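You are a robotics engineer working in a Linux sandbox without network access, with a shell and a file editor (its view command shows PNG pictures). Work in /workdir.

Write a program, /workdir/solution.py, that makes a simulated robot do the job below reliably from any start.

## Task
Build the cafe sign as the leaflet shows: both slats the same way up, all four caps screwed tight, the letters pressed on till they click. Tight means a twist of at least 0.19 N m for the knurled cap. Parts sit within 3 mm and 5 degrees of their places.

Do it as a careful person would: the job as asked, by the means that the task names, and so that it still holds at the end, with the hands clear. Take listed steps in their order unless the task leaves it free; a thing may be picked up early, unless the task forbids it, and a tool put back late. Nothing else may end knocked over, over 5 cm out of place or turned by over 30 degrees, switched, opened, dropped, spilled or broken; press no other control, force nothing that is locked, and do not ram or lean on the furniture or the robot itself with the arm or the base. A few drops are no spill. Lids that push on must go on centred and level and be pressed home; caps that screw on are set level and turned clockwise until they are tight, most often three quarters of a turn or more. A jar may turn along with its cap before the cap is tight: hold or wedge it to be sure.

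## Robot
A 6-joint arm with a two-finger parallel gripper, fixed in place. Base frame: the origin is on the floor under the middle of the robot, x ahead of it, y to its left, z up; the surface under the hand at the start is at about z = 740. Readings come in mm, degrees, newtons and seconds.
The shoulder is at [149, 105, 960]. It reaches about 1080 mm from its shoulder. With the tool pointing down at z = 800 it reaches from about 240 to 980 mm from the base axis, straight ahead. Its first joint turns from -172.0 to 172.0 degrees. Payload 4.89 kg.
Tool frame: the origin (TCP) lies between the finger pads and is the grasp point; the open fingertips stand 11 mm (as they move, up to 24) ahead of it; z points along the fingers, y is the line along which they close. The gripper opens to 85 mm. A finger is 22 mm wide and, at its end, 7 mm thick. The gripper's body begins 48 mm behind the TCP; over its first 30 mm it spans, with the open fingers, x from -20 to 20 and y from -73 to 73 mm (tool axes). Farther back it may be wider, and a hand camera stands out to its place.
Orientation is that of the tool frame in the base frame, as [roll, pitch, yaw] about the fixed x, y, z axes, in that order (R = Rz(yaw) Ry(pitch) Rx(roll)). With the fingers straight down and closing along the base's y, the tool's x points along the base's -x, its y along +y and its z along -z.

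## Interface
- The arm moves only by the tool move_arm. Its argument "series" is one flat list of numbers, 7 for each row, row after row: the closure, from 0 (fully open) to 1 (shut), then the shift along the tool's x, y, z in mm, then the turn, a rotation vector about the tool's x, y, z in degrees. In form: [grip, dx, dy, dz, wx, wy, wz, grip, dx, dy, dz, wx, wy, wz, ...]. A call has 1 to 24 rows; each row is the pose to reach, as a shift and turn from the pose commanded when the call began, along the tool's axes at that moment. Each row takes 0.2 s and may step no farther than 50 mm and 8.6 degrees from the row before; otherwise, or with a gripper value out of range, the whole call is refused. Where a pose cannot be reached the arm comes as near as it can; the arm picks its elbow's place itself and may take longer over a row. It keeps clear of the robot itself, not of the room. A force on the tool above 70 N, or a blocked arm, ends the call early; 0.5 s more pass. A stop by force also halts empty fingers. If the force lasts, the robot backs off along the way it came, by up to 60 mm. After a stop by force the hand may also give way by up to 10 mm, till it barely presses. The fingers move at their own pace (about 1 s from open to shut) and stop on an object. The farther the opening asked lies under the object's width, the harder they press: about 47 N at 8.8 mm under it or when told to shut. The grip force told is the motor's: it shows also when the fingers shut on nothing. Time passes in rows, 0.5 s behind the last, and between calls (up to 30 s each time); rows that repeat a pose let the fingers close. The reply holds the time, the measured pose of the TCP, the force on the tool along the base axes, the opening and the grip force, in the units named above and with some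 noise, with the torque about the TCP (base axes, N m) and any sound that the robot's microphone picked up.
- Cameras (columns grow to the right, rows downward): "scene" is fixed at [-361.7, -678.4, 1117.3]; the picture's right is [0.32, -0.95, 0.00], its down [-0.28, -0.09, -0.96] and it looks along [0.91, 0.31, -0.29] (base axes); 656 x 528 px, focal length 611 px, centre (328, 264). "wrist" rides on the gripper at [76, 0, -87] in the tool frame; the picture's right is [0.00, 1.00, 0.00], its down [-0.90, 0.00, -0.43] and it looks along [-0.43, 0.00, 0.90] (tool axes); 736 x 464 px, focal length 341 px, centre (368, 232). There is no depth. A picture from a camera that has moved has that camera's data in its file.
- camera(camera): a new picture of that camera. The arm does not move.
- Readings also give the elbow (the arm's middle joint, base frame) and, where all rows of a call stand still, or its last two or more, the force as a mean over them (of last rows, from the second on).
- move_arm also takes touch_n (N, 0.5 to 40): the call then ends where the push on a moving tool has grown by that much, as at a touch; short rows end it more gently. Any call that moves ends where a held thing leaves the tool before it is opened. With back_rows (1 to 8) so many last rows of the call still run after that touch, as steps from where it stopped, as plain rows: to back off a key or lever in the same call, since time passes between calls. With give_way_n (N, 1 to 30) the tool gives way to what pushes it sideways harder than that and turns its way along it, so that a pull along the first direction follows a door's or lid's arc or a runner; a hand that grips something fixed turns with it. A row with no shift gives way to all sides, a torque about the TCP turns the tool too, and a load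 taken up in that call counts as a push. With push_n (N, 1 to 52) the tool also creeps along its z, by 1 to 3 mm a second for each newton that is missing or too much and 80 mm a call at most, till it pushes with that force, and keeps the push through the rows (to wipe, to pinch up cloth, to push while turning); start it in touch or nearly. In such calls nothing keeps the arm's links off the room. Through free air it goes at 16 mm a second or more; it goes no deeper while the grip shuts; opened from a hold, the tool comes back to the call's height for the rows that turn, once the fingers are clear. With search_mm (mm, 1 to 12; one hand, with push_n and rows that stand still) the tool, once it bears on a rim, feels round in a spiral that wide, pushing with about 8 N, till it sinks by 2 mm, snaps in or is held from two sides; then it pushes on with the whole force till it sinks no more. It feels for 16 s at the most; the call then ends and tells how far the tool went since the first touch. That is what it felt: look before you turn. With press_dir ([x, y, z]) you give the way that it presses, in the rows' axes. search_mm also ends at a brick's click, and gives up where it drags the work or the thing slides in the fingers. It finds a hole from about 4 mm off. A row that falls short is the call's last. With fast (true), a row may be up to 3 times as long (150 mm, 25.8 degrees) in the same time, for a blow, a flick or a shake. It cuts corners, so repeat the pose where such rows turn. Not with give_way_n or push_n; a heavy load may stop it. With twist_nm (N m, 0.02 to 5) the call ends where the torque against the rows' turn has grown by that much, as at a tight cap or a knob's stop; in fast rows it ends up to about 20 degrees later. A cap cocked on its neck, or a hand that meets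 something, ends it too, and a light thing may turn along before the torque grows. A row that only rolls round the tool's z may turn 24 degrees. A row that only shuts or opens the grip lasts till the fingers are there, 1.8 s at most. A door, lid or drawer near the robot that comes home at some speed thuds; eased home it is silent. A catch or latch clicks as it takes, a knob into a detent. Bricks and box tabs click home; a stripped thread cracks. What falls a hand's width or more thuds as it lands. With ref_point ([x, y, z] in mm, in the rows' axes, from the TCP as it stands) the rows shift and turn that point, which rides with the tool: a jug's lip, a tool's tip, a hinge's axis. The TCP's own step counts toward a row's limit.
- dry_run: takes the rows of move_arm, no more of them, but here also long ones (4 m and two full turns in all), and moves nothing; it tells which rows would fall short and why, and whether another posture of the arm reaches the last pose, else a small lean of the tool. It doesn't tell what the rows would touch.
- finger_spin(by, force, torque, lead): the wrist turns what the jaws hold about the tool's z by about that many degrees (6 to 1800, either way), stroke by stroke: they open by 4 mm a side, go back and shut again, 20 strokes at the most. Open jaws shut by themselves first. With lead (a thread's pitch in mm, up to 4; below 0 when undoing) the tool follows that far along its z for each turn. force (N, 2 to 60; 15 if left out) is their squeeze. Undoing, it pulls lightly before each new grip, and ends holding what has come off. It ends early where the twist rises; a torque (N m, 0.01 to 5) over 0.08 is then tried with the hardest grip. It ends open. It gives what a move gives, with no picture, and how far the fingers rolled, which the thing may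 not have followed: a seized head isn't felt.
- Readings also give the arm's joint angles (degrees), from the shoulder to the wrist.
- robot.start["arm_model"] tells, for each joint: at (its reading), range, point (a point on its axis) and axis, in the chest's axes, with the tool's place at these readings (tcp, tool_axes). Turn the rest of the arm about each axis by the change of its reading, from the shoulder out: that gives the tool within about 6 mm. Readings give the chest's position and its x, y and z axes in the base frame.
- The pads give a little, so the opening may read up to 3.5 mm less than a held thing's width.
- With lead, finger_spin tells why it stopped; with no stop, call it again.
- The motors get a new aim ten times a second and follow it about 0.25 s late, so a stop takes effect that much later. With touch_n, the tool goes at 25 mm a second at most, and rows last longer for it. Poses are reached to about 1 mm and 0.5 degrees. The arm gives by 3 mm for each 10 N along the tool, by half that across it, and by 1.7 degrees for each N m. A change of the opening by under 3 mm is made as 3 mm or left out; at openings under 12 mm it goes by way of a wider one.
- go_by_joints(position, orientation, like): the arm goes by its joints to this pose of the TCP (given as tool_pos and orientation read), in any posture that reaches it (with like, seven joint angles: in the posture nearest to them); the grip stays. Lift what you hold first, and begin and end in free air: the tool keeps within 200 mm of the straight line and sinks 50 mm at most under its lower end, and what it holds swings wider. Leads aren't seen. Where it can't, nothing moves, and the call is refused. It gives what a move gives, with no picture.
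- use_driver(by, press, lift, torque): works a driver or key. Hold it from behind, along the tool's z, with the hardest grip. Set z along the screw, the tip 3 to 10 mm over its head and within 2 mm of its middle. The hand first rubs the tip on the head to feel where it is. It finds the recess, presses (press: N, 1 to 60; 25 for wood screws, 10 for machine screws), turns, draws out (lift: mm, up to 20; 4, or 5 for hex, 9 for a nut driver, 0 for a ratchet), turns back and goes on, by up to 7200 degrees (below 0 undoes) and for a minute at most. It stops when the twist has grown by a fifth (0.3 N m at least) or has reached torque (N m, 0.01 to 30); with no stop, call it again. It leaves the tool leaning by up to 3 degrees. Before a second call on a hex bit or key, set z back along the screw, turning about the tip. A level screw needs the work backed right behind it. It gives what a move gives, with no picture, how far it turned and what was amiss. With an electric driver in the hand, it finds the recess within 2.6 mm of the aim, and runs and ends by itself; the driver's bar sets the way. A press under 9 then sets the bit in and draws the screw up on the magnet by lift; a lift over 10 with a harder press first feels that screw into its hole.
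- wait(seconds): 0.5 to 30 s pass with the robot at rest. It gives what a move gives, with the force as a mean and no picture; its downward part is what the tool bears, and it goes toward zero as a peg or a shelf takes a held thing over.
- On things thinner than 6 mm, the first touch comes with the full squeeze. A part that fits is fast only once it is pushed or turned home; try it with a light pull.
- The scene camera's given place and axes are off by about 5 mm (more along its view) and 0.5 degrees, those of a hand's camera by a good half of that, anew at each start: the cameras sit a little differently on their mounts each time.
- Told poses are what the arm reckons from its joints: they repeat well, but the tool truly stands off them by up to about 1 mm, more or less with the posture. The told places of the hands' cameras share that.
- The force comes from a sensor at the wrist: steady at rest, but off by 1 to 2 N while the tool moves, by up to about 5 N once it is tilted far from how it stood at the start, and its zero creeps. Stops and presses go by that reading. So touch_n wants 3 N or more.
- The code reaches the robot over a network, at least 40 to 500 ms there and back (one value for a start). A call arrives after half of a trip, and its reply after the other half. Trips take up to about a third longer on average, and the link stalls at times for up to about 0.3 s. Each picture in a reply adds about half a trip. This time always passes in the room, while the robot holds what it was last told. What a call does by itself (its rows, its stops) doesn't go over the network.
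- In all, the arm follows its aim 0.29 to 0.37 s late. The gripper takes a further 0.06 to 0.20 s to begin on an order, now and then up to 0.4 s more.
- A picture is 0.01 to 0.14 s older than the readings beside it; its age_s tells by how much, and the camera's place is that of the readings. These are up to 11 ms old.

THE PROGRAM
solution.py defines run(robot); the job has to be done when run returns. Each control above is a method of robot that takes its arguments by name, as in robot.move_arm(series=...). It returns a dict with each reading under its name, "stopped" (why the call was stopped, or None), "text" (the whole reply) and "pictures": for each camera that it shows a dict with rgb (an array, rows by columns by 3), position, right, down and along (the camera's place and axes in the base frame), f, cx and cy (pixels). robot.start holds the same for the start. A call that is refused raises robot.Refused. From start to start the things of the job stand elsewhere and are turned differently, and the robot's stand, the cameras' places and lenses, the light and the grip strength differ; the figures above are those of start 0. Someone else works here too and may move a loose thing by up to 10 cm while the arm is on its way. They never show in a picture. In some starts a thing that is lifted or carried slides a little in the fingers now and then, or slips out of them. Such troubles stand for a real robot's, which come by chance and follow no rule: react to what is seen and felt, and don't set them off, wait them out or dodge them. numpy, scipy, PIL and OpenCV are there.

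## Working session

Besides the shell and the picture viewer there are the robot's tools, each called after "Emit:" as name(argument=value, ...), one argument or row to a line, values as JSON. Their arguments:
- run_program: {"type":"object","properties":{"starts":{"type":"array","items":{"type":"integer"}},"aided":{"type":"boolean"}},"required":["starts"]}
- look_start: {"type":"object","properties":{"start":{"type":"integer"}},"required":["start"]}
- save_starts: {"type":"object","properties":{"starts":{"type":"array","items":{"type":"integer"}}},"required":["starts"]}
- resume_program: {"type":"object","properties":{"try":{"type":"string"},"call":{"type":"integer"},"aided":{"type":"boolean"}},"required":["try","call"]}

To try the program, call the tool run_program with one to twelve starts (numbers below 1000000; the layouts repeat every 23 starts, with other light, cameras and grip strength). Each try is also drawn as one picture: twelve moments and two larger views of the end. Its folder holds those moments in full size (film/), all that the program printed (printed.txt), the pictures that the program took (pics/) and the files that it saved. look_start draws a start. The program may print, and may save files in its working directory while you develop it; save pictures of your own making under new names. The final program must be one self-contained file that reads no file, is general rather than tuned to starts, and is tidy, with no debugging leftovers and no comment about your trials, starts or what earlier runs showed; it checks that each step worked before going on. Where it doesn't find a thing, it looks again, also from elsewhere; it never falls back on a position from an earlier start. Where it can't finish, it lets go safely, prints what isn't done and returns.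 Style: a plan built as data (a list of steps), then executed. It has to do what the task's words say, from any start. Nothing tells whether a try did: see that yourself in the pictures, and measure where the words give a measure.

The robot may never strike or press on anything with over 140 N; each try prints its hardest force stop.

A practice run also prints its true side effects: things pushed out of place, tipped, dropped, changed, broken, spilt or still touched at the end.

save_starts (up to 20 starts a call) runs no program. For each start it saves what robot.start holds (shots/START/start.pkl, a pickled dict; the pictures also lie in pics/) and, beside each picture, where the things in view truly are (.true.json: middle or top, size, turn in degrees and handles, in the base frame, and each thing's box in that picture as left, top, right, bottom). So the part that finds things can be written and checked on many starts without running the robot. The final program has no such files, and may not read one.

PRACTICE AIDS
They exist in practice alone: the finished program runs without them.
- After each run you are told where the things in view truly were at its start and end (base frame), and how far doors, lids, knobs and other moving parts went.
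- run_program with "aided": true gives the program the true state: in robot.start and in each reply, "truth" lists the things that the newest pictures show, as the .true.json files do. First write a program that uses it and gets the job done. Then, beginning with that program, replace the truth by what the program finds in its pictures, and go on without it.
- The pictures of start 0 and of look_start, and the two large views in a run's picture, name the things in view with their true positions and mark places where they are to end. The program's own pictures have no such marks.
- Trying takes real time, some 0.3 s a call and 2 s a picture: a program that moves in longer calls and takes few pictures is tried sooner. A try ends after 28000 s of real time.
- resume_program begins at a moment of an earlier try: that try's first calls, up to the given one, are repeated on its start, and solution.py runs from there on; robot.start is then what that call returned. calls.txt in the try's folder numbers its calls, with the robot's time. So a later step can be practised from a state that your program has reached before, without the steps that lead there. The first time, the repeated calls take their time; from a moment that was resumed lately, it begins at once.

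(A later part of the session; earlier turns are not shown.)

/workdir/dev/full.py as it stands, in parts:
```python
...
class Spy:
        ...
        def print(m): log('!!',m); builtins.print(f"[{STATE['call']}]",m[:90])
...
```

Emit:
run_program(
  starts=[311,312,313,314,315,316,317,318,319,320,321],
)

```text
start 311: the program ran to its end; ended at 1200 s after 660 calls; force stops 0; side effects: none; picture: runs/043_start311/film.png
truly, at the start (base frame, mm): sign backboard middle [454.0, 629.0, 766.0], turned -45.0 degrees; sign spacer middle [672.0, 257.0, 750.0], turned -26.0 degrees; sign spacer middle [711.0, 293.0, 750.0], turned 50.0 degrees; sign spacer middle [692.0, 191.0, 750.0], turned 155.0 degrees; sign spacer middle [726.0, 247.0, 750.0], turned 53.0 degrees; teal arrow slat middle [233.0, 867.0, 758.0], turned 47.0 degrees; white letter slat middle [328.0, 840.0, 761.0], turned 48.0 degrees; knurled cap middle [814.0, 480.0, 748.0], turned -82.0 degrees; knurled cap middle [443.0, 352.0, 748.0], turned -153.0 degrees; knurled cap middle [658.0, 696.0, 748.0], turned 30.0 degrees; knurled cap middle [663.0, 417.0, 748.0], turned 147.0 degrees; raised f letter middle [406.0, 472.0, 747.0], turned -18.0 degrees; raised e letter middle [729.0, 590.0, 747.0], turned 93.0 degrees; raised c letter middle [708.0, 490.0, 747.0], turned 152.0 degrees; raised a letter middle [840.0, 558.0, 747.0], turned 80.0 degrees
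truly, at the end (base frame, mm): sign backboard middle [454.0, 628.0, 766.0], turned -46.0 degrees; sign spacer middle [389.0, 752.0, 768.0], turned -36.0 degrees; sign spacer middle [331.0, 697.0, 768.0], turned 84.0 degrees; sign spacer middle [577.0, 560.0, 768.0], turned 133.0 degrees; teal arrow slat middle [426.0, 599.0, 780.0], turned -46.0 degrees; white letter slat middle [482.0, 656.0, 783.0], turned -46.0 degrees; knurled cap middle [577.0, 559.0, 791.0], turned -19.0 degrees; knurled cap middle [331.0, 696.0, 791.0], turned -151.0 degrees; knurled cap middle [520.0, 503.0, 791.0], turned 44.0 degrees; knurled cap middle [388.0, 752.0, 791.0], turned 120.0 degrees; raised f letter middle [500.0, 638.0, 791.0], turned -46.0 degrees; raised e letter middle [535.0, 602.0, 791.0], turned -46.0 degrees; raised c letter middle [430.0, 710.0, 791.0], turned -46.0 degrees; raised a letter middle [465.0, 674.0, 791.0], turned -45.0 degrees
Setback: stopped in row 6: the held thing left the tool; the commanded pose is now the measured one
The sign is built.

start 312: the program ran to its end; ended at 1464 s after 711 calls; force stops 0; side effects: none; picture: runs/043_start312/film.png
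truly, at the start (base frame, mm): sign backboard middle [411.0, 512.0, 766.0], turned -93.0 degrees; sign spacer middle [653.0, 306.0, 750.0], turned 160.0 degrees; sign spacer middle [685.0, 357.0, 750.0], turned 10.0 degrees; sign spacer middle [505.0, 244.0, 750.0], turned 142.0 degrees; sign spacer middle [643.0, 407.0, 750.0], turned 144.0 degrees; teal arrow slat middle [340.0, 897.0, 758.0], turned 45.0 degrees; white letter slat middle [372.0, 821.0, 761.0], turned 47.0 degrees; knurled cap middle [688.0, 461.0, 748.0], turned -147.0 degrees; knurled cap middle [920.0, 198.0, 748.0], turned 106.0 degrees; knurled cap middle [573.0, 742.0, 748.0], turned -105.0 degrees; knurled cap middle [848.0, 335.0, 748.0], turned 72.0 degrees; raised f letter middle [796.0, 238.0, 747.0], turned -55.0 degrees; raised e letter middle [693.0, 588.0, 747.0], turned 39.0 degrees; raised c letter middle [648.0, 679.0, 747.0], turned 139.0 degrees; raised a letter middle [947.0, 542.0, 747.0], turned 12.0 degrees
truly, at the end (base frame, mm): sign backboard middle [411.0, 511.0, 766.0], turned -93.0 degrees; sign spacer middle [445.0, 375.0, 768.0], turned 32.0 degrees; sign spacer middle [365.0, 378.0, 768.0], turned 174.0 degrees; teal arrow slat middle [451.0, 509.0, 780.0], turned 87.0 degrees; white letter slat middle [372.0, 513.0, 783.0], turned 87.0 degrees; knurled cap middle [445.0, 374.0, 791.0], turned -142.0 degrees; knurled cap middle [377.0, 648.0, 791.0], turned 137.0 degrees; knurled cap middle [457.0, 644.0, 791.0], turned -47.0 degrees; knurled cap middle [365.0, 378.0, 791.0], turned 78.0 degrees; raised f letter middle [373.0, 538.0, 791.0], turned 87.0 degrees; raised e letter middle [375.0, 588.0, 791.0], turned 87.0 degrees; raised c letter middle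 [368.0, 438.0, 791.0], turned 87.0 degrees; raised a letter middle [370.0, 488.0, 791.0], turned 87.0 degrees
Setback: stopped in row 4: the held thing left the tool; the commanded pose is now the measured one
The sign is built.

start 313: the program ran to its end; ended at 1357 s after 637 calls; force stops 0; side effects: none; picture: runs/043_start313/film.png
truly, at the start (base frame, mm): sign backboard middle [527.0, 607.0, 766.0], turned -61.0 degrees; sign spacer middle [855.0, 318.0, 750.0], turned 156.0 degrees; sign spacer middle [757.0, 195.0, 750.0], turned 162.0 degrees; sign spacer middle [699.0, 406.0, 750.0], turned 170.0 degrees; sign spacer middle [737.0, 502.0, 750.0], turned -73.0 degrees; teal arrow slat middle [281.0, 844.0, 758.0], turned 46.0 degrees; white letter slat middle [323.0, 771.0, 761.0], turned 41.0 degrees; knurled cap middle [341.0, 507.0, 748.0], turned -71.0 degrees; knurled cap middle [484.0, 289.0, 748.0], turned -153.0 degrees; knurled cap middle [806.0, 548.0, 748.0], turned -61.0 degrees; knurled cap middle [710.0, 267.0, 748.0], turned 24.0 degrees; raised f letter middle [638.0, 297.0, 747.0], turned -73.0 degrees; raised e letter middle [924.0, 442.0, 747.0], turned -157.0 degrees; raised c letter middle [432.0, 403.0, 747.0], turned -7.0 degrees; raised a letter middle [760.0, 349.0, 747.0], turned -52.0 degrees
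truly, at the end (base frame, mm): sign backboard middle [526.0, 606.0, 766.0], turned -61.0 degrees; sign spacer middle [426.0, 705.0, 768.0], turned 176.0 degrees; sign spacer middle [556.0, 468.0, 768.0], turned -174.0 degrees; sign spacer middle [497.0, 743.0, 768.0], turned 138.0 degrees; sign spacer middle [626.0, 506.0, 768.0], turned -30.0 degrees; teal arrow slat middle [491.0, 586.0, 780.0], turned -61.0 degrees; white letter slat middle [560.0, 625.0, 783.0], turned -61.0 degrees; knurled cap middle [626.0, 507.0, 791.0], turned -55.0 degrees; knurled cap middle [426.0, 705.0, 791.0], turned -154.0 degrees; knurled cap middle [556.0, 468.0, 791.0], turned -56.0 degrees; knurled cap middle [496.0, 743.0, 791.0], turned -7.0 degrees; raised f letter middle [572.0, 603.0, 791.0], turned -61.0 degrees; raised e letter middle [597.0, 559.0, 791.0], turned -61.0 degrees; raised c letter middle [524.0, 691.0, 791.0], turned -61.0 degrees; raised a letter middle [548.0, 647.0, 791.0], turned -61.0 degrees
The sign is built.

start 314: the program ran to its end; ended at 1117 s after 583 calls; force stops 0; side effects: none; picture: runs/043_start314/film.png
truly, at the start (base frame, mm): sign backboard middle [433.0, 637.0, 766.0], turned -51.0 degrees; sign spacer middle [697.0, 422.0, 750.0], turned 41.0 degrees; sign spacer middle [420.0, 457.0, 750.0], turned -48.0 degrees; sign spacer middle [833.0, 348.0, 750.0], turned -157.0 degrees; sign spacer middle [268.0, 511.0, 750.0], turned -124.0 degrees; teal arrow slat middle [177.0, 884.0, 758.0], turned 45.0 degrees; white letter slat middle [254.0, 841.0, 761.0], turned 38.0 degrees; knurled cap middle [525.0, 396.0, 748.0], turned -122.0 degrees; knurled cap middle [591.0, 285.0, 748.0], turned -138.0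 degrees; knurled cap middle [634.0, 152.0, 748.0], turned -161.0 degrees; knurled cap middle [643.0, 415.0, 748.0], turned 59.0 degrees; raised f letter middle [619.0, 651.0, 747.0], turned -140.0 degrees; raised e letter middle [680.0, 312.0, 747.0], turned -113.0 degrees; raised c letter middle [309.0, 303.0, 747.0], turned 40.0 degrees; raised a letter middle [740.0, 529.0, 747.0], turned 162.0 degrees
truly, at the end (base frame, mm): sign backboard middle [433.0, 638.0, 766.0], turned -52.0 degrees; sign spacer middle [485.0, 507.0, 768.0], turned -140.0 degrees; sign spacer middle [549.0, 557.0, 768.0], turned -91.0 degrees; teal arrow slat middle [402.0, 612.0, 780.0], turned -52.0 degrees; white letter slat middle [464.0, 663.0, 783.0], turned -52.0 degrees; knurled cap middle [381.0, 768.0, 791.0], turned -177.0 degrees; knurled cap middle [318.0, 719.0, 791.0], turned -130.0 degrees; knurled cap middle [486.0, 507.0, 791.0], turned -129.0 degrees; knurled cap middle [548.0, 557.0, 791.0], turned 115.0 degrees; raised f letter middle [480.0, 643.0, 791.0], turned -52.0 degrees; raised e letter middle [511.0, 604.0, 791.0], turned -52.0 degrees; raised c letter middle [418.0, 722.0, 791.0], turned -52.0 degrees; raised a letter middle [449.0, 683.0, 791.0], turned -53.0 degrees
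The sign is built.

start 315: the program ran to its end; ended at 1093 s after 576 calls; force stops 1, the hardest at 70 N; side effects: none; picture: runs/043_start315/film.png
truly, at the start (base frame, mm): sign backboard middle [395.0, 541.0, 766.0], turned 124.0 degrees; sign spacer middle [611.0, 583.0, 750.0], turned -150.0 degrees; sign spacer middle [570.0, 329.0, 750.0], turned -142.0 degrees; sign spacer middle [631.0, 251.0, 750.0], turned 104.0 degrees; sign spacer middle [455.0, 175.0, 750.0], turned -69.0 degrees; teal arrow slat middle [177.0, 813.0, 758.0], turned 45.0 degrees; white letter slat middle [209.0, 740.0, 761.0], turned 46.0 degrees; knurled cap middle [583.0, 185.0, 748.0], turned -112.0 degrees; knurled cap middle [356.0, 321.0, 748.0], turned -14.0 degrees; knurled cap middle [706.0, 557.0, 748.0], turned -150.0 degrees; knurled cap middle [691.0, 236.0, 748.0], turned 77.0 degrees; raised f letter middle [536.0, 230.0, 747.0], turned 106.0 degrees; raised e letter middle [721.0, 349.0, 747.0], turned -100.0 degrees; raised c letter middle [764.0, 261.0, 747.0], turned 159.0 degrees; raised a letter middle [729.0, 457.0, 747.0], turned 82.0 degrees
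truly, at the end (base frame, mm): sign backboard middle [396.0, 542.0, 766.0], turned 123.0 degrees; sign spacer middle [504.0, 451.0, 768.0], turned -129.0 degrees; sign spacer middle [437.0, 407.0, 768.0], turned -45.0 degrees; teal arrow slat middle [363.0, 520.0, 780.0], turned -57.0 degrees; white letter slat middle [430.0, 564.0, 783.0], turned -57.0 degrees; knurled cap middle [504.0, 451.0, 791.0], turned -53.0 degrees; knurled cap middle [437.0, 407.0, 791.0], turned -19.0 degrees; knurled cap middle [289.0, 633.0, 791.0], turned -173.0 degrees; knurled cap middle [356.0, 677.0, 791.0], turned 53.0 degrees; raised f letter middle [444.0, 544.0, 791.0], turned -57.0 degrees; raised e letter middle [471.0, 502.0, 791.0], turned -57.0 degrees; raised c letter middle [389.0, 627.0, 791.0], turned -57.0 degrees; raised a letter middle [417.0, 585.0, 791.0], turned -57.0 degrees
The sign is built.

start 316: the program ran to its end; ended at 1368 s after 735 calls; force stops 0; side effects: none; picture: runs/043_start316/film.png
truly, at the start (base frame, mm): sign backboard middle [509.0, 526.0, 766.0], turned -41.0 degrees; sign spacer middle [514.0, 161.0, 750.0], turned -70.0 degrees; sign spacer middle [608.0, 123.0, 750.0], turned -119.0 degrees; sign spacer middle [687.0, 346.0, 750.0], turned 20.0 degrees; sign spacer middle [622.0, 289.0, 750.0], turned -19.0 degrees; teal arrow slat middle [315.0, 810.0, 758.0], turned 41.0 degrees; white letter slat middle [402.0, 764.0, 761.0], turned 45.0 degrees; knurled cap middle [793.0, 204.0, 748.0], turned -120.0 degrees; knurled cap middle [726.0, 314.0, 748.0], turned 158.0 degrees; knurled cap middle [548.0, 201.0, 748.0], turned 129.0 degrees; knurled cap middle [914.0, 306.0, 748.0], turned 44.0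 degrees; raised f letter middle [720.0, 524.0, 747.0], turned 6.0 degrees; raised e letter middle [804.0, 509.0, 747.0], turned 147.0 degrees; raised c letter middle [604.0, 670.0, 747.0], turned -27.0 degrees; raised a letter middle [903.0, 435.0, 747.0], turned -88.0 degrees
truly, at the end (base frame, mm): sign backboard middle [508.0, 527.0, 766.0], turned -41.0 degrees; sign spacer middle [636.0, 468.0, 768.0], turned 93.0 degrees; sign spacer middle [583.0, 408.0, 768.0], turned 6.0 degrees; teal arrow slat middle [481.0, 497.0, 780.0], turned -41.0 degrees; white letter slat middle [534.0, 557.0, 783.0], turned -41.0 degrees; knurled cap middle [433.0, 646.0, 791.0], turned -141.0 degrees; knurled cap middle [380.0, 586.0, 791.0], turned -168.0 degrees; knurled cap middle [583.0, 408.0, 791.0], turned 163.0 degrees; knurled cap middle [636.0, 468.0, 791.0], turned 108.0 degrees; raised f letter middle [552.0, 540.0, 791.0], turned -42.0 degrees; raised e letter middle [590.0, 507.0, 791.0], turned -42.0 degrees; raised c letter middle [477.0, 606.0, 791.0], turned -41.0 degrees; raised a letter middle [515.0, 573.0, 791.0], turned -41.0 degrees
Setback: the fingers did not get the spacer
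Setback: stopped in row 8: the held thing left the tool; the commanded pose is now the measured one
The sign is built.

start 317: the program ran to its end; ended at 1112 s after 636 calls; force stops 0; side effects: none; picture: runs/043_start317/film.png
truly, at the start (base frame, mm): sign backboard middle [369.0, 511.0, 766.0], turned 30.0 degrees; sign spacer middle [686.0, 445.0, 750.0], turned 72.0 degrees; sign spacer middle [840.0, 588.0, 750.0], turned -76.0 degrees; sign spacer middle [627.0, 177.0, 750.0], turned -173.0 degrees; sign spacer middle [646.0, 647.0, 750.0], turned -169.0 degrees; teal arrow slat middle [247.0, 884.0, 758.0], turned 45.0 degrees; white letter slat middle [313.0, 828.0, 761.0], turned 49.0 degrees; knurled cap middle [767.0, 396.0, 748.0], turned 113.0 degrees; knurled cap middle [550.0, 376.0, 748.0], turned 113.0 degrees; knurled cap middle [649.0, 499.0, 748.0], turned 42.0 degrees; knurled cap middle [784.0, 278.0, 748.0], turned 11.0 degrees; raised f letter middle [596.0, 613.0, 747.0], turned 3.0 degrees; raised e letter middle [685.0, 241.0, 747.0], turned 53.0 degrees; raised c letter middle [699.0, 594.0, 747.0], turned 137.0 degrees; raised a letter middle [439.0, 778.0, 747.0], turned -69.0 degrees
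truly, at the end (base frame, mm): sign backboard middle [370.0, 511.0, 766.0], turned 30.0 degrees; sign spacer middle [233.0, 478.0, 768.0], turned 72.0 degrees; sign spacer middle [507.0, 543.0, 768.0], turned -38.0 degrees; sign spacer middle [273.0, 408.0, 768.0], turned -97.0 degrees; teal arrow slat middle [391.0, 476.0, 780.0], turned 30.0 degrees; white letter slat middle [351.0, 545.0, 783.0], turned 30.0 degrees; knurled cap middle [507.0, 544.0, 791.0], turned 162.0 degrees; knurled cap middle [234.0, 478.0, 791.0], turned 113.0 degrees; knurled cap middle [467.0, 613.0, 791.0], turned -11.0 degrees; knurled cap middle [274.0, 408.0, 791.0], turned 82.0 degrees; raised f letter middle [373.0, 558.0, 791.0], turned 30.0 degrees; raised e letter middle [416.0, 583.0, 791.0], turned 30.0 degrees; raised c letter middle [286.0, 508.0, 791.0], turned 30.0 degrees; raised a letter middle [330.0, 533.0, 791.0], turned 30.0 degrees
The sign is built.

start 318: the program ran to its end; ended at 1424 s after 739 calls; force stops 0; side effects: none; picture: runs/043_start318/film.png
truly, at the start (base frame, mm): sign backboard middle [390.0, 511.0, 766.0], turned -132.0 degrees; sign spacer middle [696.0, 588.0, 750.0], turned 103.0 degrees; sign spacer middle [666.0, 328.0, 750.0], turned -119.0 degrees; sign spacer middle [622.0, 377.0, 750.0], turned -156.0 degrees; sign spacer middle [943.0, 566.0, 750.0], turned -127.0 degrees; teal arrow slat middle [340.0, 824.0, 758.0], turned 46.0 degrees; white letter slat middle [388.0, 747.0, 761.0], turned 42.0 degrees; knurled cap middle [810.0, 131.0, 748.0], turned 177.0 degrees; knurled cap middle [609.0, 247.0, 748.0], turned 30.0 degrees; knurled cap middle [737.0, 338.0, 748.0], turned 137.0 degrees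; knurled cap middle [639.0, 424.0, 748.0], turned 30.0 degrees; raised f letter middle [586.0, 334.0, 747.0], turned -118.0 degrees; raised e letter middle [740.0, 420.0, 747.0], turned 154.0 degrees; raised c letter middle [607.0, 700.0, 747.0], turned 11.0 degrees; raised a letter middle [789.0, 527.0, 747.0], turned 6.0 degrees
truly, at the end (base frame, mm): sign backboard middle [391.0, 511.0, 766.0], turned -132.0 degrees; sign spacer middle [330.0, 384.0, 768.0], turned 115.0 degrees; sign spacer middle [271.0, 439.0, 768.0], turned -92.0 degrees; sign spacer middle [453.0, 638.0, 768.0], turned -172.0 degrees; sign spacer middle [512.0, 584.0, 768.0], turned -47.0 degrees; teal arrow slat middle [421.0, 484.0, 780.0], turned 48.0 degrees; white letter slat middle [362.0, 537.0, 783.0], turned 48.0 degrees; knurled cap middle [330.0, 384.0, 791.0], turned -140.0 degrees; knurled cap middle [453.0, 637.0, 791.0], turned 8.0 degrees; knurled cap middle [271.0, 438.0, 791.0], turned 151.0 degrees; knurled cap middle [512.0, 584.0, 791.0], turned 84.0 degrees; raised f letter middle [379.0, 556.0, 791.0], turned 47.0 degrees; raised e letter middle [413.0, 593.0, 791.0], turned 47.0 degrees; raised c letter middle [312.0, 482.0, 791.0], turned 48.0 degrees; raised a letter middle [346.0, 519.0, 791.0], turned 48.0 degrees
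Setback: stopped in row 7: the held thing left the tool; the commanded pose is now the measured one
The sign is built.

start 319: the program ran to its end; ended at 1309 s after 665 calls; force stops 0; side effects: none; picture: runs/043_start319/film.png
truly, at the start (base frame, mm): sign backboard middle [658.0, 464.0, 766.0], turned 136.0 degrees; sign spacer middle [660.0, 223.0, 750.0], turned -171.0 degrees; sign spacer middle [603.0, 318.0, 750.0], turned -180.0 degrees; sign spacer middle [935.0, 323.0, 750.0], turned -127.0 degrees; sign spacer middle [793.0, 506.0, 750.0], turned -100.0 degrees; teal arrow slat middle [332.0, 756.0, 758.0], turned 44.0 degrees; white letter slat middle [422.0, 712.0, 761.0], turned 42.0 degrees; knurled cap middle [866.0, 366.0, 748.0], turned 67.0 degrees; knurled cap middle [780.0, 153.0, 748.0], turned -57.0 degrees; knurled cap middle [679.0, 142.0, 748.0], turned 128.0 degrees; knurled cap middle [525.0, 268.0, 748.0], turned -108.0 degrees; raised f letter middle [856.0, 11.0, 747.0], turned -87.0 degrees; raised e letter middle [749.0, 209.0, 747.0], turned 177.0 degrees; raised c letter middle [877.0, 294.0, 747.0], turned -113.0 degrees; raised a letter middle [912.0, 123.0, 747.0], turned -59.0 degrees
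truly, at the end (base frame, mm): sign backboard middle [656.0, 463.0, 766.0], turned 135.0 degrees; sign spacer middle [780.0, 396.0, 768.0], turned -109.0 degrees; sign spacer middle [724.0, 339.0, 768.0], turned -81.0 degrees; teal arrow slat middle [628.0, 435.0, 780.0], turned -45.0 degrees; white letter slat middle [684.0, 491.0, 783.0], turned -45.0 degrees; knurled cap middle [588.0, 586.0, 791.0], turned 40.0 degrees; knurled cap middle [532.0, 529.0, 791.0], turned -82.0 degrees; knurled cap middle [724.0, 339.0, 791.0], turned 147.0 degrees; knurled cap middle [780.0, 396.0, 791.0], turned -49.0 degrees; raised f letter middle [701.0, 474.0, 791.0], turned -45.0 degrees; raised e letter middle [737.0, 439.0, 791.0], turned -45.0 degrees; raised c letter middle [631.0, 544.0, 791.0], turned -45.0 degrees; raised a letter middle [666.0, 509.0, 791.0], turned -45.0 degrees
The sign is built.

start 320: the program ran to its end; ended at 1333 s after 687 calls; force stops 0; side effects: none; picture: runs/043_start320/film.png
truly, at the start (base frame, mm): sign backboard middle [565.0, 470.0, 766.0], turned -143.0 degrees; sign spacer middle [817.0, 309.0, 750.0], turned 32.0 degrees; sign spacer middle [703.0, 40.0, 750.0], turned -116.0 degrees; sign spacer middle [593.0, 289.0, 750.0], turned -10.0 degrees; sign spacer middle [721.0, 315.0, 750.0], turned 136.0 degrees; teal arrow slat middle [359.0, 771.0, 758.0], turned 43.0 degrees; white letter slat middle [417.0, 714.0, 761.0], turned 45.0 degrees; knurled cap middle [930.0, 159.0, 748.0], turned 142.0 degrees; knurled cap middle [438.0, 284.0, 748.0], turned -77.0 degrees; knurled cap middle [751.0, 218.0, 748.0], turned 110.0 degrees; knurled cap middle [606.0, 61.0, 748.0], turned 45.0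 degrees; raised f letter middle [883.0, 127.0, 747.0], turned -114.0 degrees; raised e letter middle [604.0, 198.0, 747.0], turned 18.0 degrees; raised c letter middle [1028.0, 380.0, 747.0], turned -159.0 degrees; raised a letter middle [842.0, 178.0, 747.0], turned -35.0 degrees
truly, at the end (base frame, mm): sign backboard middle [565.0, 469.0, 766.0], turned -143.0 degrees; sign spacer middle [648.0, 582.0, 768.0], turned 15.0 degrees; sign spacer middle [432.0, 420.0, 768.0], turned -70.0 degrees; sign spacer middle [482.0, 356.0, 768.0], turned 12.0 degrees; sign spacer middle [696.0, 518.0, 768.0], turned -153.0 degrees; teal arrow slat middle [589.0, 436.0, 780.0], turned 37.0 degrees; white letter slat middle [541.0, 501.0, 783.0], turned 37.0 degrees; knurled cap middle [433.0, 419.0, 791.0], turned 168.0 degrees; knurled cap middle [697.0, 518.0, 791.0], turned -27.0 degrees; knurled cap middle [481.0, 356.0, 791.0], turned 132.0 degrees; knurled cap middle [648.0, 582.0, 791.0], turned 39.0 degrees; raised f letter middle [561.0, 516.0, 791.0], turned 37.0 degrees; raised e letter middle [601.0, 546.0, 791.0], turned 37.0 degrees; raised c letter middle [481.0, 456.0, 791.0], turned 37.0 degrees; raised a letter middle [521.0, 486.0, 791.0], turned 37.0 degrees
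The sign is built.

start 321: the program ran to its end; ended at 1230 s after 716 calls; force stops 0; side effects: none; picture: runs/043_start321/film.png
truly, at the start (base frame, mm): sign backboard middle [466.0, 608.0, 766.0], turned -45.0 degrees; sign spacer middle [372.0, 516.0, 750.0], turned 52.0 degrees; sign spacer middle [691.0, 223.0, 750.0], turned 62.0 degrees; sign spacer middle [516.0, 726.0, 750.0], turned 162.0 degrees; sign spacer middle [644.0, 498.0, 750.0], turned 115.0 degrees; teal arrow slat middle [247.0, 884.0, 758.0], turned 45.0 degrees; white letter slat middle [301.0, 842.0, 761.0], turned 45.0 degrees; knurled cap middle [705.0, 542.0, 748.0], turned 131.0 degrees; knurled cap middle [711.0, 96.0, 748.0], turned 16.0 degrees; knurled cap middle [794.0, 414.0, 748.0], turned 150.0 degrees; knurled cap middle [708.0, 379.0, 748.0], turned 116.0 degrees; raised f letter middle [594.0, 399.0, 747.0], turned 37.0 degrees; raised e letter middle [666.0, 314.0, 747.0], turned 111.0 degrees; raised c letter middle [772.0, 587.0, 747.0], turned -18.0 degrees; raised a letter middle [600.0, 705.0, 747.0], turned -13.0 degrees
truly, at the end (base frame, mm): sign backboard middle [467.0, 608.0, 766.0], turned -45.0 degrees; sign spacer middle [590.0, 540.0, 768.0], turned 92.0 degrees; sign spacer middle [400.0, 732.0, 768.0], turned 112.0 degrees; sign spacer middle [533.0, 484.0, 768.0], turned 180.0 degrees; teal arrow slat middle [438.0, 579.0, 780.0], turned -45.0 degrees; white letter slat middle [495.0, 636.0, 783.0], turned -45.0 degrees; knurled cap middle [400.0, 732.0, 791.0], turned 91.0 degrees; knurled cap middle [343.0, 676.0, 791.0], turned 49.0 degrees; knurled cap middle [590.0, 540.0, 791.0], turned -148.0 degrees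; knurled cap middle [533.0, 484.0, 791.0], turned 128.0 degrees; raised f letter middle [512.0, 618.0, 791.0], turned -45.0 degrees; raised e letter middle [547.0, 583.0, 791.0], turned -45.0 degrees; raised c letter middle [442.0, 689.0, 791.0], turned -45.0 degrees; raised a letter middle [477.0, 654.0, 791.0], turned -45.0 degrees
Setback: the fingers did not get the spacer
The sign is built.
```

```bash
cd /workdir && md5sum solution.py final_b.py runs/043_start315/solution.py runs/042_start299/solution.py && cat runs/043_start315/printed.txt && awk '{$1="";$2="";$3="";print}' runs/043_start315/calls.txt | sort | uniq -c | sort -rn | head -20; grep -n -i -E "stop|force" runs/043_start315/calls.txt | cut -c1-220 | head -60; ls runs/043_start315/pics | wc -l; ls runs/043_start315/film
```

```text
63f7c227852922eba7c3061e7cd75ba0  solution.py
63f7c227852922eba7c3061e7cd75ba0  final_b.py
63f7c227852922eba7c3061e7cd75ba0  runs/043_start315/solution.py
63f7c227852922eba7c3061e7cd75ba0  runs/042_start299/solution.py
The sign is built.
    351    move_arm
    124    wait
     96    camera
      5    finger_spin
196
00_0s.png
01_47s.png
02_91s.png
03_117s.png
04_171s.png
05_239s.png
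06_339s.png
07_481s.png
08_698s.png
09_816s.png
10_955s.png
11_1093s.png
```

View /workdir/runs/043_start315/film.png

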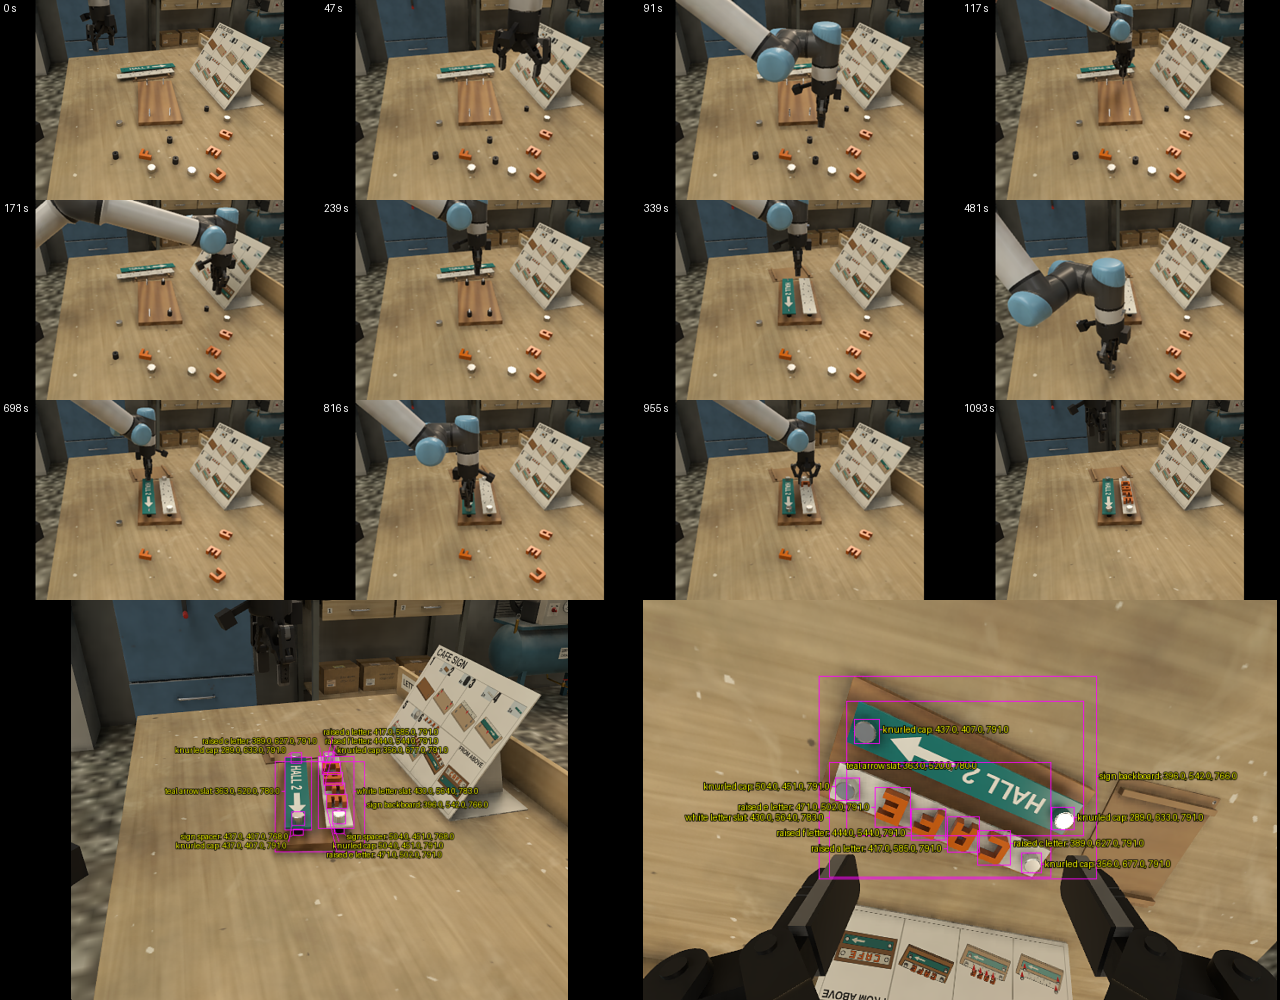

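```bash
cd /workdir && awk 'BEGIN{p=0}{printf "%s:%s(%.1f) ", $1, substr($4,1,1), $2-p; p=$2; if ($4=="camera") printf "[t=%d]\n", $2}' runs/043_start315/calls.txt; echo; cat dev/dbg.py; cat dev/lg.sh dev/rng.sh
```

```text
1:m(4.6) 2:w(1.1) 3:c(0.1) [t=5]
4:m(3.2) 5:w(1.1) 6:c(0.1) [t=10]
7:m(3.2) 8:w(1.1) 9:c(0.1) [t=14]
10:m(3.5) 11:w(1.1) 12:c(0.1) [t=19]
13:m(2.8) 14:w(1.1) 15:c(0.1) [t=23]
16:m(2.8) 17:w(1.1) 18:c(0.1) [t=27]
19:m(4.4) 20:w(1.1) 21:c(0.1) [t=32]
22:m(14.4) 23:m(1.0) 24:m(3.2) 25:w(1.1) 26:c(0.0) [t=52]
27:m(3.5) 28:w(1.1) 29:c(0.2) [t=57]
30:m(3.1) 31:w(1.1) 32:c(0.1) [t=61]
33:m(2.2) 34:w(1.1) 35:c(0.1) [t=65]
36:m(2.4) 37:w(1.1) 38:c(0.1) [t=68]
39:m(3.3) 40:w(1.1) 41:c(0.1) [t=73]
42:m(3.4) 43:w(1.1) 44:c(0.1) [t=77]
45:m(5.8) 46:w(1.1) 47:c(0.1) [t=84]
48:m(1.5) 49:w(1.0) 50:c(0.1) [t=87]
51:m(3.9) 52:w(1.0) 53:c(0.2) [t=92]
54:m(2.4) 55:w(1.1) 56:m(2.0) 57:m(1.7) 58:w(1.1) 59:c(0.1) [t=100]
60:m(1.6) 61:w(1.1) 62:m(4.0) 63:w(1.1) 64:c(0.1) [t=108]
65:m(1.6) 66:m(1.2) 67:m(1.4) 68:m(1.2) 69:m(1.3) 70:m(1.2) 71:m(1.4) 72:m(1.1) 73:m(1.4) 74:m(5.6) 75:w(1.1) 76:c(0.1) [t=127]
77:m(1.8) 78:m(2.7) 79:w(1.1) 80:c(0.1) [t=133]
81:m(4.0) 82:w(1.1) 83:c(0.1) [t=138]
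84:m(2.5) 85:w(1.1) 86:m(2.0) 87:m(1.5) 88:w(1.1) 89:c(0.1) [t=146]
90:m(1.7) 91:w(1.1) 92:m(3.8) 93:w(1.0) 94:c(0.1) [t=154]
95:m(1.6) 96:m(5.5) 97:w(1.1) 98:c(0.1) [t=162]
99:m(1.6) 100:m(2.8) 101:w(1.1) 102:c(0.1) [t=168]
103:m(3.1) 104:w(1.1) 105:c(0.1) [t=172]
106:m(2.3) 107:w(1.1) 108:m(1.9) 109:m(1.6) 110:w(1.1) 111:c(0.1) [t=180]
112:m(1.6) 113:w(1.1) 114:m(3.6) 115:w(1.1) 116:c(0.1) [t=188]
117:m(1.6) 118:m(1.1) 119:m(1.4) 120:m(1.2) 121:m(1.4) 122:m(5.5) 123:w(1.1) 124:c(0.1) [t=201]
125:m(1.8) 126:m(2.4) 127:w(1.0) 128:c(0.1) [t=206]
129:m(3.5) 130:w(1.1) 131:c(0.1) [t=211]
132:m(2.2) 133:w(1.1) 134:m(2.0) 135:m(1.7) 136:w(1.1) 137:c(0.1) [t=219]
138:m(1.7) 139:w(1.1) 140:m(2.9) 141:w(1.1) 142:c(0.1) [t=226]
143:m(1.6) 144:m(5.5) 145:w(1.1) 146:c(0.1) [t=234]
147:m(1.7) 148:m(2.4) 149:w(1.1) 150:c(0.1) [t=240]
151:m(3.0) 152:w(1.0) 153:c(0.1) [t=244]
154:m(2.1) 155:w(1.1) 156:m(1.9) 157:m(1.6) 158:w(1.1) 159:c(0.1) [t=252]
160:m(1.6) 161:w(1.1) 162:m(5.6) 163:m(1.8) 164:w(1.1) 165:c(0.1) [t=263]
166:m(1.3) 167:m(1.2) 168:m(1.4) 169:m(1.2) 170:m(1.3) 171:m(1.2) 172:m(1.4) 173:m(1.1) 174:m(1.4) 175:m(1.9) 176:w(1.1) 177:c(0.1) [t=278]
178:m(11.1) 179:w(1.1) 180:c(0.1) [t=290]
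181:m(1.7) 182:m(4.3) 183:w(1.0) 184:c(0.1) [t=297]
185:m(3.4) 186:w(1.1) 187:c(0.1) [t=302]
188:m(2.2) 189:w(1.1) 190:m(2.0) 191:m(1.5) 192:w(1.1) 193:c(0.1) [t=310]
194:m(1.7) 195:w(1.1) 196:m(5.6) 197:m(1.9) 198:w(1.1) 199:c(0.1) [t=321]
200:m(1.3) 201:m(1.2) 202:m(1.4) 203:m(1.1) 204:m(1.4) 205:m(3.4) 206:w(1.1) 207:c(0.1) [t=332]
208:m(2.0) 209:m(3.9) 210:w(1.1) 211:c(0.1) [t=339]
212:m(4.7) 213:w(1.1) 214:c(0.1) [t=345]
215:m(2.5) 216:w(1.1) 217:m(1.8) 218:m(1.6) 219:w(1.1) 220:c(0.1) [t=353]
221:m(1.6) 222:w(1.1) 223:m(4.6) 224:w(1.1) 225:c(0.0) [t=362]
226:m(1.7) 227:m(2.0) 228:w(1.1) 229:c(0.1) [t=367]
230:m(1.8) 231:m(2.6) 232:w(1.1) 233:c(0.1) [t=372]
234:m(5.7) 235:m(1.6) 236:w(1.1) 237:c(0.1) [t=381]
238:m(1.5) 239:m(1.7) 240:m(2.3) 241:m(4.1) 242:m(1.6) 243:m(3.5) 244:m(1.8) 245:m(4.0) 246:m(1.8) 247:m(3.6) 248:m(2.2) 249:m(4.0) 250:m(1.6) 251:m(3.6) 252:m(1.5) 253:m(4.0) 254:f(33.1) 255:m(1.1) 256:m(2.1) 257:m(1.3) 258:m(1.2) 259:m(1.6) 260:m(1.8) 261:m(1.3) 262:m(3.8) 263:w(1.1) 264:c(0.1) [t=472]
265:m(4.2) 266:w(1.1) 267:c(0.0) [t=477]
268:m(2.4) 269:m(1.2) 270:m(1.4) 271:w(1.1) 272:m(1.7) 273:m(1.8) 274:w(1.1) 275:c(0.1) [t=488]
276:m(1.6) 277:w(1.1) 278:m(3.8) 279:w(1.1) 280:c(0.1) [t=496]
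281:m(1.6) 282:m(1.2) 283:m(1.4) 284:m(1.2) 285:m(1.3) 286:m(2.1) 287:w(1.1) 288:c(0.0) [t=506]
289:m(1.9) 290:m(2.7) 291:w(1.1) 292:c(0.1) [t=512]
293:m(5.7) 294:m(1.0) 295:w(1.1) 296:c(0.1) [t=519]
297:m(1.5) 298:m(1.8) 299:m(2.3) 300:m(4.0) 301:m(1.5) 302:m(3.6) 303:m(1.6) 304:m(4.0) 305:m(2.0) 306:m(3.5) 307:m(2.3) 308:m(4.1) 309:m(1.6) 310:m(3.5) 311:m(2.3) 312:m(4.0) 313:f(31.2) 314:m(1.1) 315:m(2.1) 316:m(1.4) 317:m(1.2) 318:m(1.5) 319:m(1.9) 320:m(1.3) 321:m(5.0) 322:w(1.1) 323:c(0.1) [t=611]
324:m(3.6) 325:w(1.1) 326:c(0.1) [t=616]
327:m(2.3) 328:w(1.1) 329:m(1.8) 330:m(1.6) 331:w(1.1) 332:c(0.1) [t=624]
333:m(1.6) 334:w(1.1) 335:m(4.0) 336:w(1.1) 337:c(0.1) [t=632]
338:m(1.6) 339:m(2.2) 340:w(1.1) 341:c(0.0) [t=637]
342:m(1.6) 343:m(2.2) 344:w(1.1) 345:c(0.1) [t=642]
346:m(5.7) 347:m(1.6) 348:w(1.1) 349:c(0.1) [t=650]
350:m(1.5) 351:m(1.2) 352:m(1.3) 353:m(1.2) 354:m(1.4) 355:m(1.2) 356:m(1.3) 357:m(1.3) 358:m(1.4) 359:m(1.8) 360:m(2.2) 361:m(4.1) 362:m(1.8) 363:m(3.6) 364:m(2.2) 365:m(4.0) 366:m(1.6) 367:m(3.6) 368:m(1.5) 369:m(4.0) 370:m(2.0) 371:m(3.6) 372:m(1.6) 373:m(4.0) 374:f(24.0) 375:m(1.2) 376:m(3.4) 377:m(1.6) 378:m(1.1) 379:f(13.7) 380:m(1.2) 381:m(2.3) 382:m(2.2) 383:m(1.1) 384:m(1.8) 385:m(1.8) 386:m(1.4) 387:m(5.2) 388:w(1.1) 389:c(0.1) [t=767]
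390:m(2.7) 391:w(1.1) 392:c(0.1) [t=771]
393:m(2.2) 394:w(1.1) 395:m(1.8) 396:m(1.6) 397:w(1.1) 398:c(0.1) [t=778]
399:m(1.6) 400:w(1.1) 401:m(2.4) 402:w(1.0) 403:c(0.1) [t=785]
404:m(1.7) 405:m(1.1) 406:m(1.4) 407:m(1.2) 408:m(1.4) 409:m(1.1) 410:m(1.4) 411:m(2.0) 412:w(1.1) 413:c(0.2) [t=797]
414:m(1.8) 415:m(2.1) 416:w(1.1) 417:c(0.1) [t=802]
418:m(5.7) 419:m(1.0) 420:w(1.1) 421:c(0.1) [t=810]
422:m(1.5) 423:m(1.2) 424:m(1.3) 425:m(1.2) 426:m(1.4) 427:m(1.2) 428:m(1.3) 429:m(1.2) 430:m(1.4) 431:m(1.7) 432:m(1.6) 433:m(4.0) 434:m(2.0) 435:m(3.6) 436:m(1.6) 437:m(3.9) 438:m(1.6) 439:m(3.7) 440:m(2.4) 441:m(4.0) 442:m(1.8) 443:m(3.6) 444:m(2.2) 445:m(4.0) 446:f(32.5) 447:m(1.2) 448:m(2.5) 449:m(1.4) 450:m(1.2) 451:m(1.5) 452:m(1.7) 453:m(1.4) 454:m(5.0) 455:w(1.0) 456:c(0.1) [t=913]
457:m(4.0) 458:w(1.1) 459:c(0.1) [t=918]
460:m(2.1) 461:w(1.1) 462:m(1.8) 463:m(1.5) 464:w(1.1) 465:c(0.1) [t=926]
466:m(1.7) 467:w(1.1) 468:m(5.6) 469:m(0.9) 470:w(1.1) 471:c(0.1) [t=937]
472:m(1.6) 473:m(1.2) 474:m(1.4) 475:m(1.2) 476:m(1.3) 477:m(1.2) 478:m(1.4) 479:m(2.2) 480:w(1.1) 481:c(0.1) [t=949]
482:m(2.0) 483:m(1.8) 484:m(1.3) 485:m(1.4) 486:m(3.8) 487:w(1.1) 488:c(0.1) [t=961]
489:m(3.1) 490:w(1.1) 491:c(0.1) [t=965]
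492:m(2.0) 493:w(1.1) 494:m(1.8) 495:m(1.6) 496:w(1.1) 497:c(0.1) [t=973]
498:m(1.6) 499:w(1.1) 500:m(5.6) 501:w(1.1) 502:c(0.0) [t=982]
503:m(1.7) 504:m(1.2) 505:m(1.3) 506:m(1.2) 507:m(1.4) 508:m(1.1) 509:m(1.4) 510:m(1.3) 511:m(1.4) 512:m(2.2) 513:w(1.1) 514:c(0.1) [t=998]
515:m(2.0) 516:m(1.8) 517:m(1.3) 518:m(1.6) 519:m(4.0) 520:w(1.1) 521:c(0.1) [t=1009]
522:m(4.3) 523:w(1.1) 524:c(0.1) [t=1015]
525:m(2.0) 526:w(1.3) 527:m(1.7) 528:m(1.6) 529:w(1.1) 530:c(0.1) [t=1023]
531:m(1.7) 532:w(1.1) 533:m(5.5) 534:m(2.4) 535:w(1.1) 536:c(0.1) [t=1035]
537:m(1.6) 538:m(2.1) 539:w(1.1) 540:c(0.1) [t=1040]
541:m(2.0) 542:m(1.8) 543:m(1.4) 544:m(1.5) 545:m(3.8) 546:w(1.1) 547:c(0.1) [t=1051]
548:m(3.3) 549:w(1.1) 550:c(0.1) [t=1056]
551:m(2.0) 552:w(1.1) 553:m(1.8) 554:m(1.6) 555:w(1.1) 556:c(0.0) [t=1063]
557:m(1.7) 558:w(1.1) 559:m(3.4) 560:w(1.1) 561:c(0.1) [t=1071]
562:m(1.6) 563:m(2.2) 564:w(1.0) 565:c(0.1) [t=1076]
566:m(2.0) 567:m(1.8) 568:m(1.4) 569:m(1.4) 570:m(3.7) 571:w(1.1) 572:c(0.1) [t=1087]
573:m(1.5) 574:w(1.1) 575:c(0.1) [t=1090]
576:m(2.6) 


def overlay(view,items,zoom=3,crop=None,covers=(),im=None):
    if im is None: im=cv2.resize(np.clip(view.rgb[:,:,::-1]+(1-view.free[...,None])*[25,0,0],0,255).astype('u1'),None,fx=zoom,fy=zoom,interpolation=cv2.INTER_CUBIC)
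    allp=[]
    for shape,pose in items:
        for e in view.visible(shape,pose,covers):
            px=view.project(apply(pose,e.points)); q,n,f=view.match(e,pose,1.5); ok=f&(norm(q-px,axis=1)<1)
            for p,o in zip(px,ok): cv2.circle(im,tuple(int(v) for v in (p+.5)*zoom),2,(0,255,0) if o else (255,0,255),-1)
            allp.append(px)
    if crop and allp:
        c=np.vstack(allp); c=(c.min(0)+c.max(0))/2*zoom
        im=cv2.getRectSubPix(im,(crop,crop),(float(int(c[0]))+.5,float(int(c[1]))+.5))
    elif crop: im=cv2.resize(im,(crop,crop))
    return im
def tile(L,n):
    L=list(L); L+=[L[0]*0]*(-len(L)%n)
    return np.vstack([np.hstack(L[i:i+n]) for i in range(0,len(L),n)])
import pickle,builtins
np.set_printoptions(suppress=True,precision=2,linewidth=250)
STATE=dict(call=0,t=0,pic=0,view=None,im=None,truth=None,live=False)
def fmt(x):
    if isinstance(x,(float,np.floating)): return f'{x:.2f}'
    if isinstance(x,(list,tuple,np.ndarray)): return '['+' '.join(fmt(v) for v in x)+']'
    return str(x)
def log(*a):
    line=f"{STATE['call']} {STATE['t']:.0f}s p{STATE['pic']} "+' '.join(fmt(x) for x in a)
    if STATE['live']: open('log.txt','a').write(line+'\n')
    else: builtins.print(line)
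def keep(picture,bench):
    STATE['pic']+=1; p=dict(picture); p['png']=cv2.imencode('.jpg',p.pop('rgb'),[1,98,cv2.IMWRITE_JPEG_SAMPLING_FACTOR,cv2.IMWRITE_JPEG_SAMPLING_FACTOR_444])[1]
    pickle.dump(dict(pic=p,tool=bench.arm.pose,width=bench.arm.width,camera=bench.camera,gain=bench.gain,board=bench.board,truth=STATE['truth'],held=bench.held and (bench.held.shape.name,bench.held.pose),things=[(t.shape.name,t.pose) for t in (bench.obstacles() if bench.board is not None else [])]),open('views.pkl','ab'))
def draw(view,things,tag,covers=(),off=0):
    if STATE['live']: pickle.dump((STATE['pic']+off,tag,[(t.shape.name,t.pose) for t in things],[(t.shape.name,t.pose) for t in covers]),open('draws.pkl','ab'))
class Spy:
    def __init__(s,r):
        global print
        s.r=r; STATE['live']=True
        def print(m): log('!!',m); builtins.print(f"[{STATE['call']}]",m[:90])
    def __getattr__(s,n):
        v=getattr(s.r,n)
        if n in('start','Refused'): return v
        def call(**k):
            STATE['call']+=1; r=v(**k); STATE['t']=r.get('time_s',STATE['t']); STATE['truth']=r.get('truth'); return r
        return call
#!/bin/bash
# lg.sh run  -> compact log
d=$(ls -d /workdir/runs/*$([[ $1 == *_* ]] && echo $1 || echo _start$1) | tail -1)
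sed -E 's/stopped in row [0-9]*: //; s/the force on the tool changed by as much as was aske?/touch/; s/ +reply None//; s/-?0\.00([] ])/0\1/g; s/(\.[0-9])0([] ])/\1\2/g; s/ 0\./ ./g; s/-0\./-./g' $d/log.txt | cut -c1-${2:-170}
#!/bin/bash
# rng.sh run from to [width]
dev/lg.sh $1 ${4:-150} | awk -v a=$2 -v b=$3 '$1>=a && $1<=b' | grep -v -E " (spin|way|spot) " | cut -d' ' -f1,3-
```

```bash
cd /workdir && sed -n '/    def carry(self/,/    def line_up/p' src/d_build.py; sed -n '/    def sits(self/,$p' src/c_bench.py
```

```text
    def carry(self, hand):
        """Takes the held part to where the hand has this pose. A slat is turned well clear of the leaflet."""
        arm, stops = self.arm, [hand]
        if not self.held.shape.small and norm(twist_of(inv(arm.pose) @ hand)[3:]) > 15:
            bearing, distance = arm.polar(self.board[:3, 3])
            place = arm.at_polar(bearing, min(distance, max(600, distance - 90)), CRUISE)
            stops = [shift(*place - pose[:3, 3]) @ pose for pose in (arm.pose, hand)] + stops
        self.travel(*stops)

    def fetch(self, seat):
        """Takes a part for the seat. One that can't go there as it lies is first put down better."""
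        self.seat = seat
        for _ in range(7):
            if seat.shape in self.tumbled:
                self.view_board()
            part, grasp = self.approach(seat)
            self.pick_up(part, grasp)
            if grasp.direct:
                return
            self.set_down(seat)
        raise Setback(f"the {seat.shape.name} can't be held the way that its seat needs")

    def track_held(self, view):
        """Corrects the held part's pose in the hand, since it may have slid."""
        arm, held, shape = self.arm, self.held, self.held.shape
        if not self.grips(self.grasp.width):
            raise Setback(f"the {shape.name} is no longer in the fingers")
        poses = [shift(z=-drop) @ arm.pose @ held.pose for drop in range(-2, 15, 2)]
        slack = (0.1, 0.1, 3, 0, 0, 1) if shape.small else (1, 1, 3, 1, 3, 1)
        sunk = best(fit([view], shape, pose, slack) for pose in poses)
        turned = best(fit([view], shape, pose, (0.1, 0.1, 3, 6, 6, 3), reaches=WIDE) for pose in poses)
        seen = turned if turned.support > sunk.support + 0.2 else sunk
        log(' held', twist_of(inv(arm.pose @ held.pose) @ sunk.pose), sunk.support, twist_of(inv(arm.pose @ held.pose) @ turned.pose), turned.support); draw(view, [seen], 'held')  #DBG
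        if seen.support < 0.5 * held.support:
            raise Setback(f"the {shape.name} has turned in the fingers")
        held.pose = inv(arm.pose) @ seen.pose

    def track_both(self, view):
        """Follows the held part and tells whether the board is still there. A slat hides most of the board."""
        self.track_held(view)
        if self.held.shape.small:
            return self.track_board(view)
        before = self.board
        there = self.track_board(view, (0, 3, 0, 0, 0, 1)) and norm(twist_of(inv(before) @ self.board)) < 3
        self.board = before
        return there

    def over_stud(self, seat):
        """A heading for the hand over a stud from which the camera sees both edges of that corner."""
        outward = np.degrees(np.arctan2(np.sign(seat.y), np.sign(seat.x)))
        hands = {aside: seat.on(self.board, 25) @ turn(z=outward + 180 + aside) @ HAND_DOWN for aside in spread(90, 45)}
        return hands[min(hands, key=lambda aside: abs(self.arm.posture(hands[aside])[1]) + 0.7 * abs(aside))]

    def line_up(self, seat, nudge):
    def sits(self, view, seat, gap=0.0):
        """Whether the part sits at its seat. Where this view leaves a doubt, two closer ones decide."""
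        if self.view_part(view, seat, gap)[1]:
            return True
        self.arm.opening = 85
        for roll in (45, -45):
            view = self.look(self.arm.above(seat.on(self.board)[:3, 3], CRUISE + 20) @ turn(z=roll))
            if self.track_board(view) and self.view_part(view, seat, gap)[1]:
                return True
        return False
```

```bash
cd /workdir && cat > solution.py <<'EOF'
def run(robot):
    print(robot.start["text"])
    print("stopped:", robot.start.get("stopped"))
    robot.camera(camera="wrist")
EOF
```

```text
(no output)
```

Emit:
resume_program(
  try="043_start315",
  call=374,
)

```text
start 315: the program ran to its end; ended at 728 s after 1 calls; force stops 1, the hardest at 70 N; side effects: none; picture: runs/044_start315/film.png
truly, at the start (base frame, mm): sign backboard middle [395.0, 541.0, 766.0], turned 124.0 degrees; sign spacer middle [611.0, 583.0, 750.0], turned -150.0 degrees; sign spacer middle [570.0, 329.0, 750.0], turned -142.0 degrees; sign spacer middle [631.0, 251.0, 750.0], turned 104.0 degrees; sign spacer middle [455.0, 175.0, 750.0], turned -69.0 degrees; teal arrow slat middle [177.0, 813.0, 758.0], turned 45.0 degrees; white letter slat middle [209.0, 740.0, 761.0], turned 46.0 degrees; knurled cap middle [583.0, 185.0, 748.0], turned -112.0 degrees; knurled cap middle [356.0, 321.0, 748.0], turned -14.0 degrees; knurled cap middle [706.0, 557.0, 748.0], turned -150.0 degrees; knurled cap middle [691.0, 236.0, 748.0], turned 77.0 degrees; raised f letter middle [536.0, 230.0, 747.0], turned 106.0 degrees; raised e letter middle [721.0, 349.0, 747.0], turned -100.0 degrees; raised c letter middle [764.0, 261.0, 747.0], turned 159.0 degrees; raised a letter middle [729.0, 457.0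, 747.0], turned 82.0 degrees
truly, at the end (base frame, mm): sign backboard middle [397.0, 542.0, 766.0], turned 123.0 degrees; sign spacer middle [504.0, 451.0, 768.0], turned -129.0 degrees; sign spacer middle [437.0, 407.0, 768.0], turned -44.0 degrees; teal arrow slat middle [363.0, 520.0, 780.0], turned -57.0 degrees; white letter slat middle [430.0, 565.0, 783.0], turned -57.0 degrees; knurled cap middle [504.0, 451.0, 791.0], turned -53.0 degrees; knurled cap middle [356.0, 321.0, 748.0], turned -14.0 degrees; knurled cap middle [289.0, 633.0, 791.0], turned -150.0 degrees; knurled cap middle [356.0, 677.0, 791.0], turned 53.0 degrees; raised f letter middle [536.0, 230.0, 747.0], turned 106.0 degrees; raised e letter middle [721.0, 349.0, 747.0], turned -100.0 degrees; raised c letter middle [764.0, 261.0, 747.0], turned 159.0 degrees; raised a letter middle [729.0, 457.0, 747.0], turned 82.0 degrees; sign leaflet middle [601.0, 838.0, 873.0], turned -46.0 degrees
time_s: 727.9
tool_pos: [289.1, 633.5, 812.8]
orientation: [180.0, 0.1, 106.6]
force: [1.2, -0.9, 0.5]
mean force: [1.44, -0.65, 0.13]
wrist_torque: [0.1, 0.18, -0.01]
width: 37.2
grasp_force: 0.1
joint angles: [58.7, 36.8, 0.0, 91.9, 128.6, 90.1, 132.1]
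elbow: [185.8, 221.1, 1300.2]
chest position: [-0.0, 0.1, 960.0]
chest axes: [[1.0, 0.0, 0.0], [0.0, 1.0, 0.0], [0.0, 0.0, 1.0]]
stops so far: 1, the hardest at 70 N
fingers rolled: 150.0
strokes: 3
stopped: None
```

```bash
cd /workdir && cp solution.py dev/probe.py && cp final_b.py solution.py && md5sum solution.py && ls runs | tail -2
```

```text
63f7c227852922eba7c3061e7cd75ba0  solution.py
043_start321
044_start315
```

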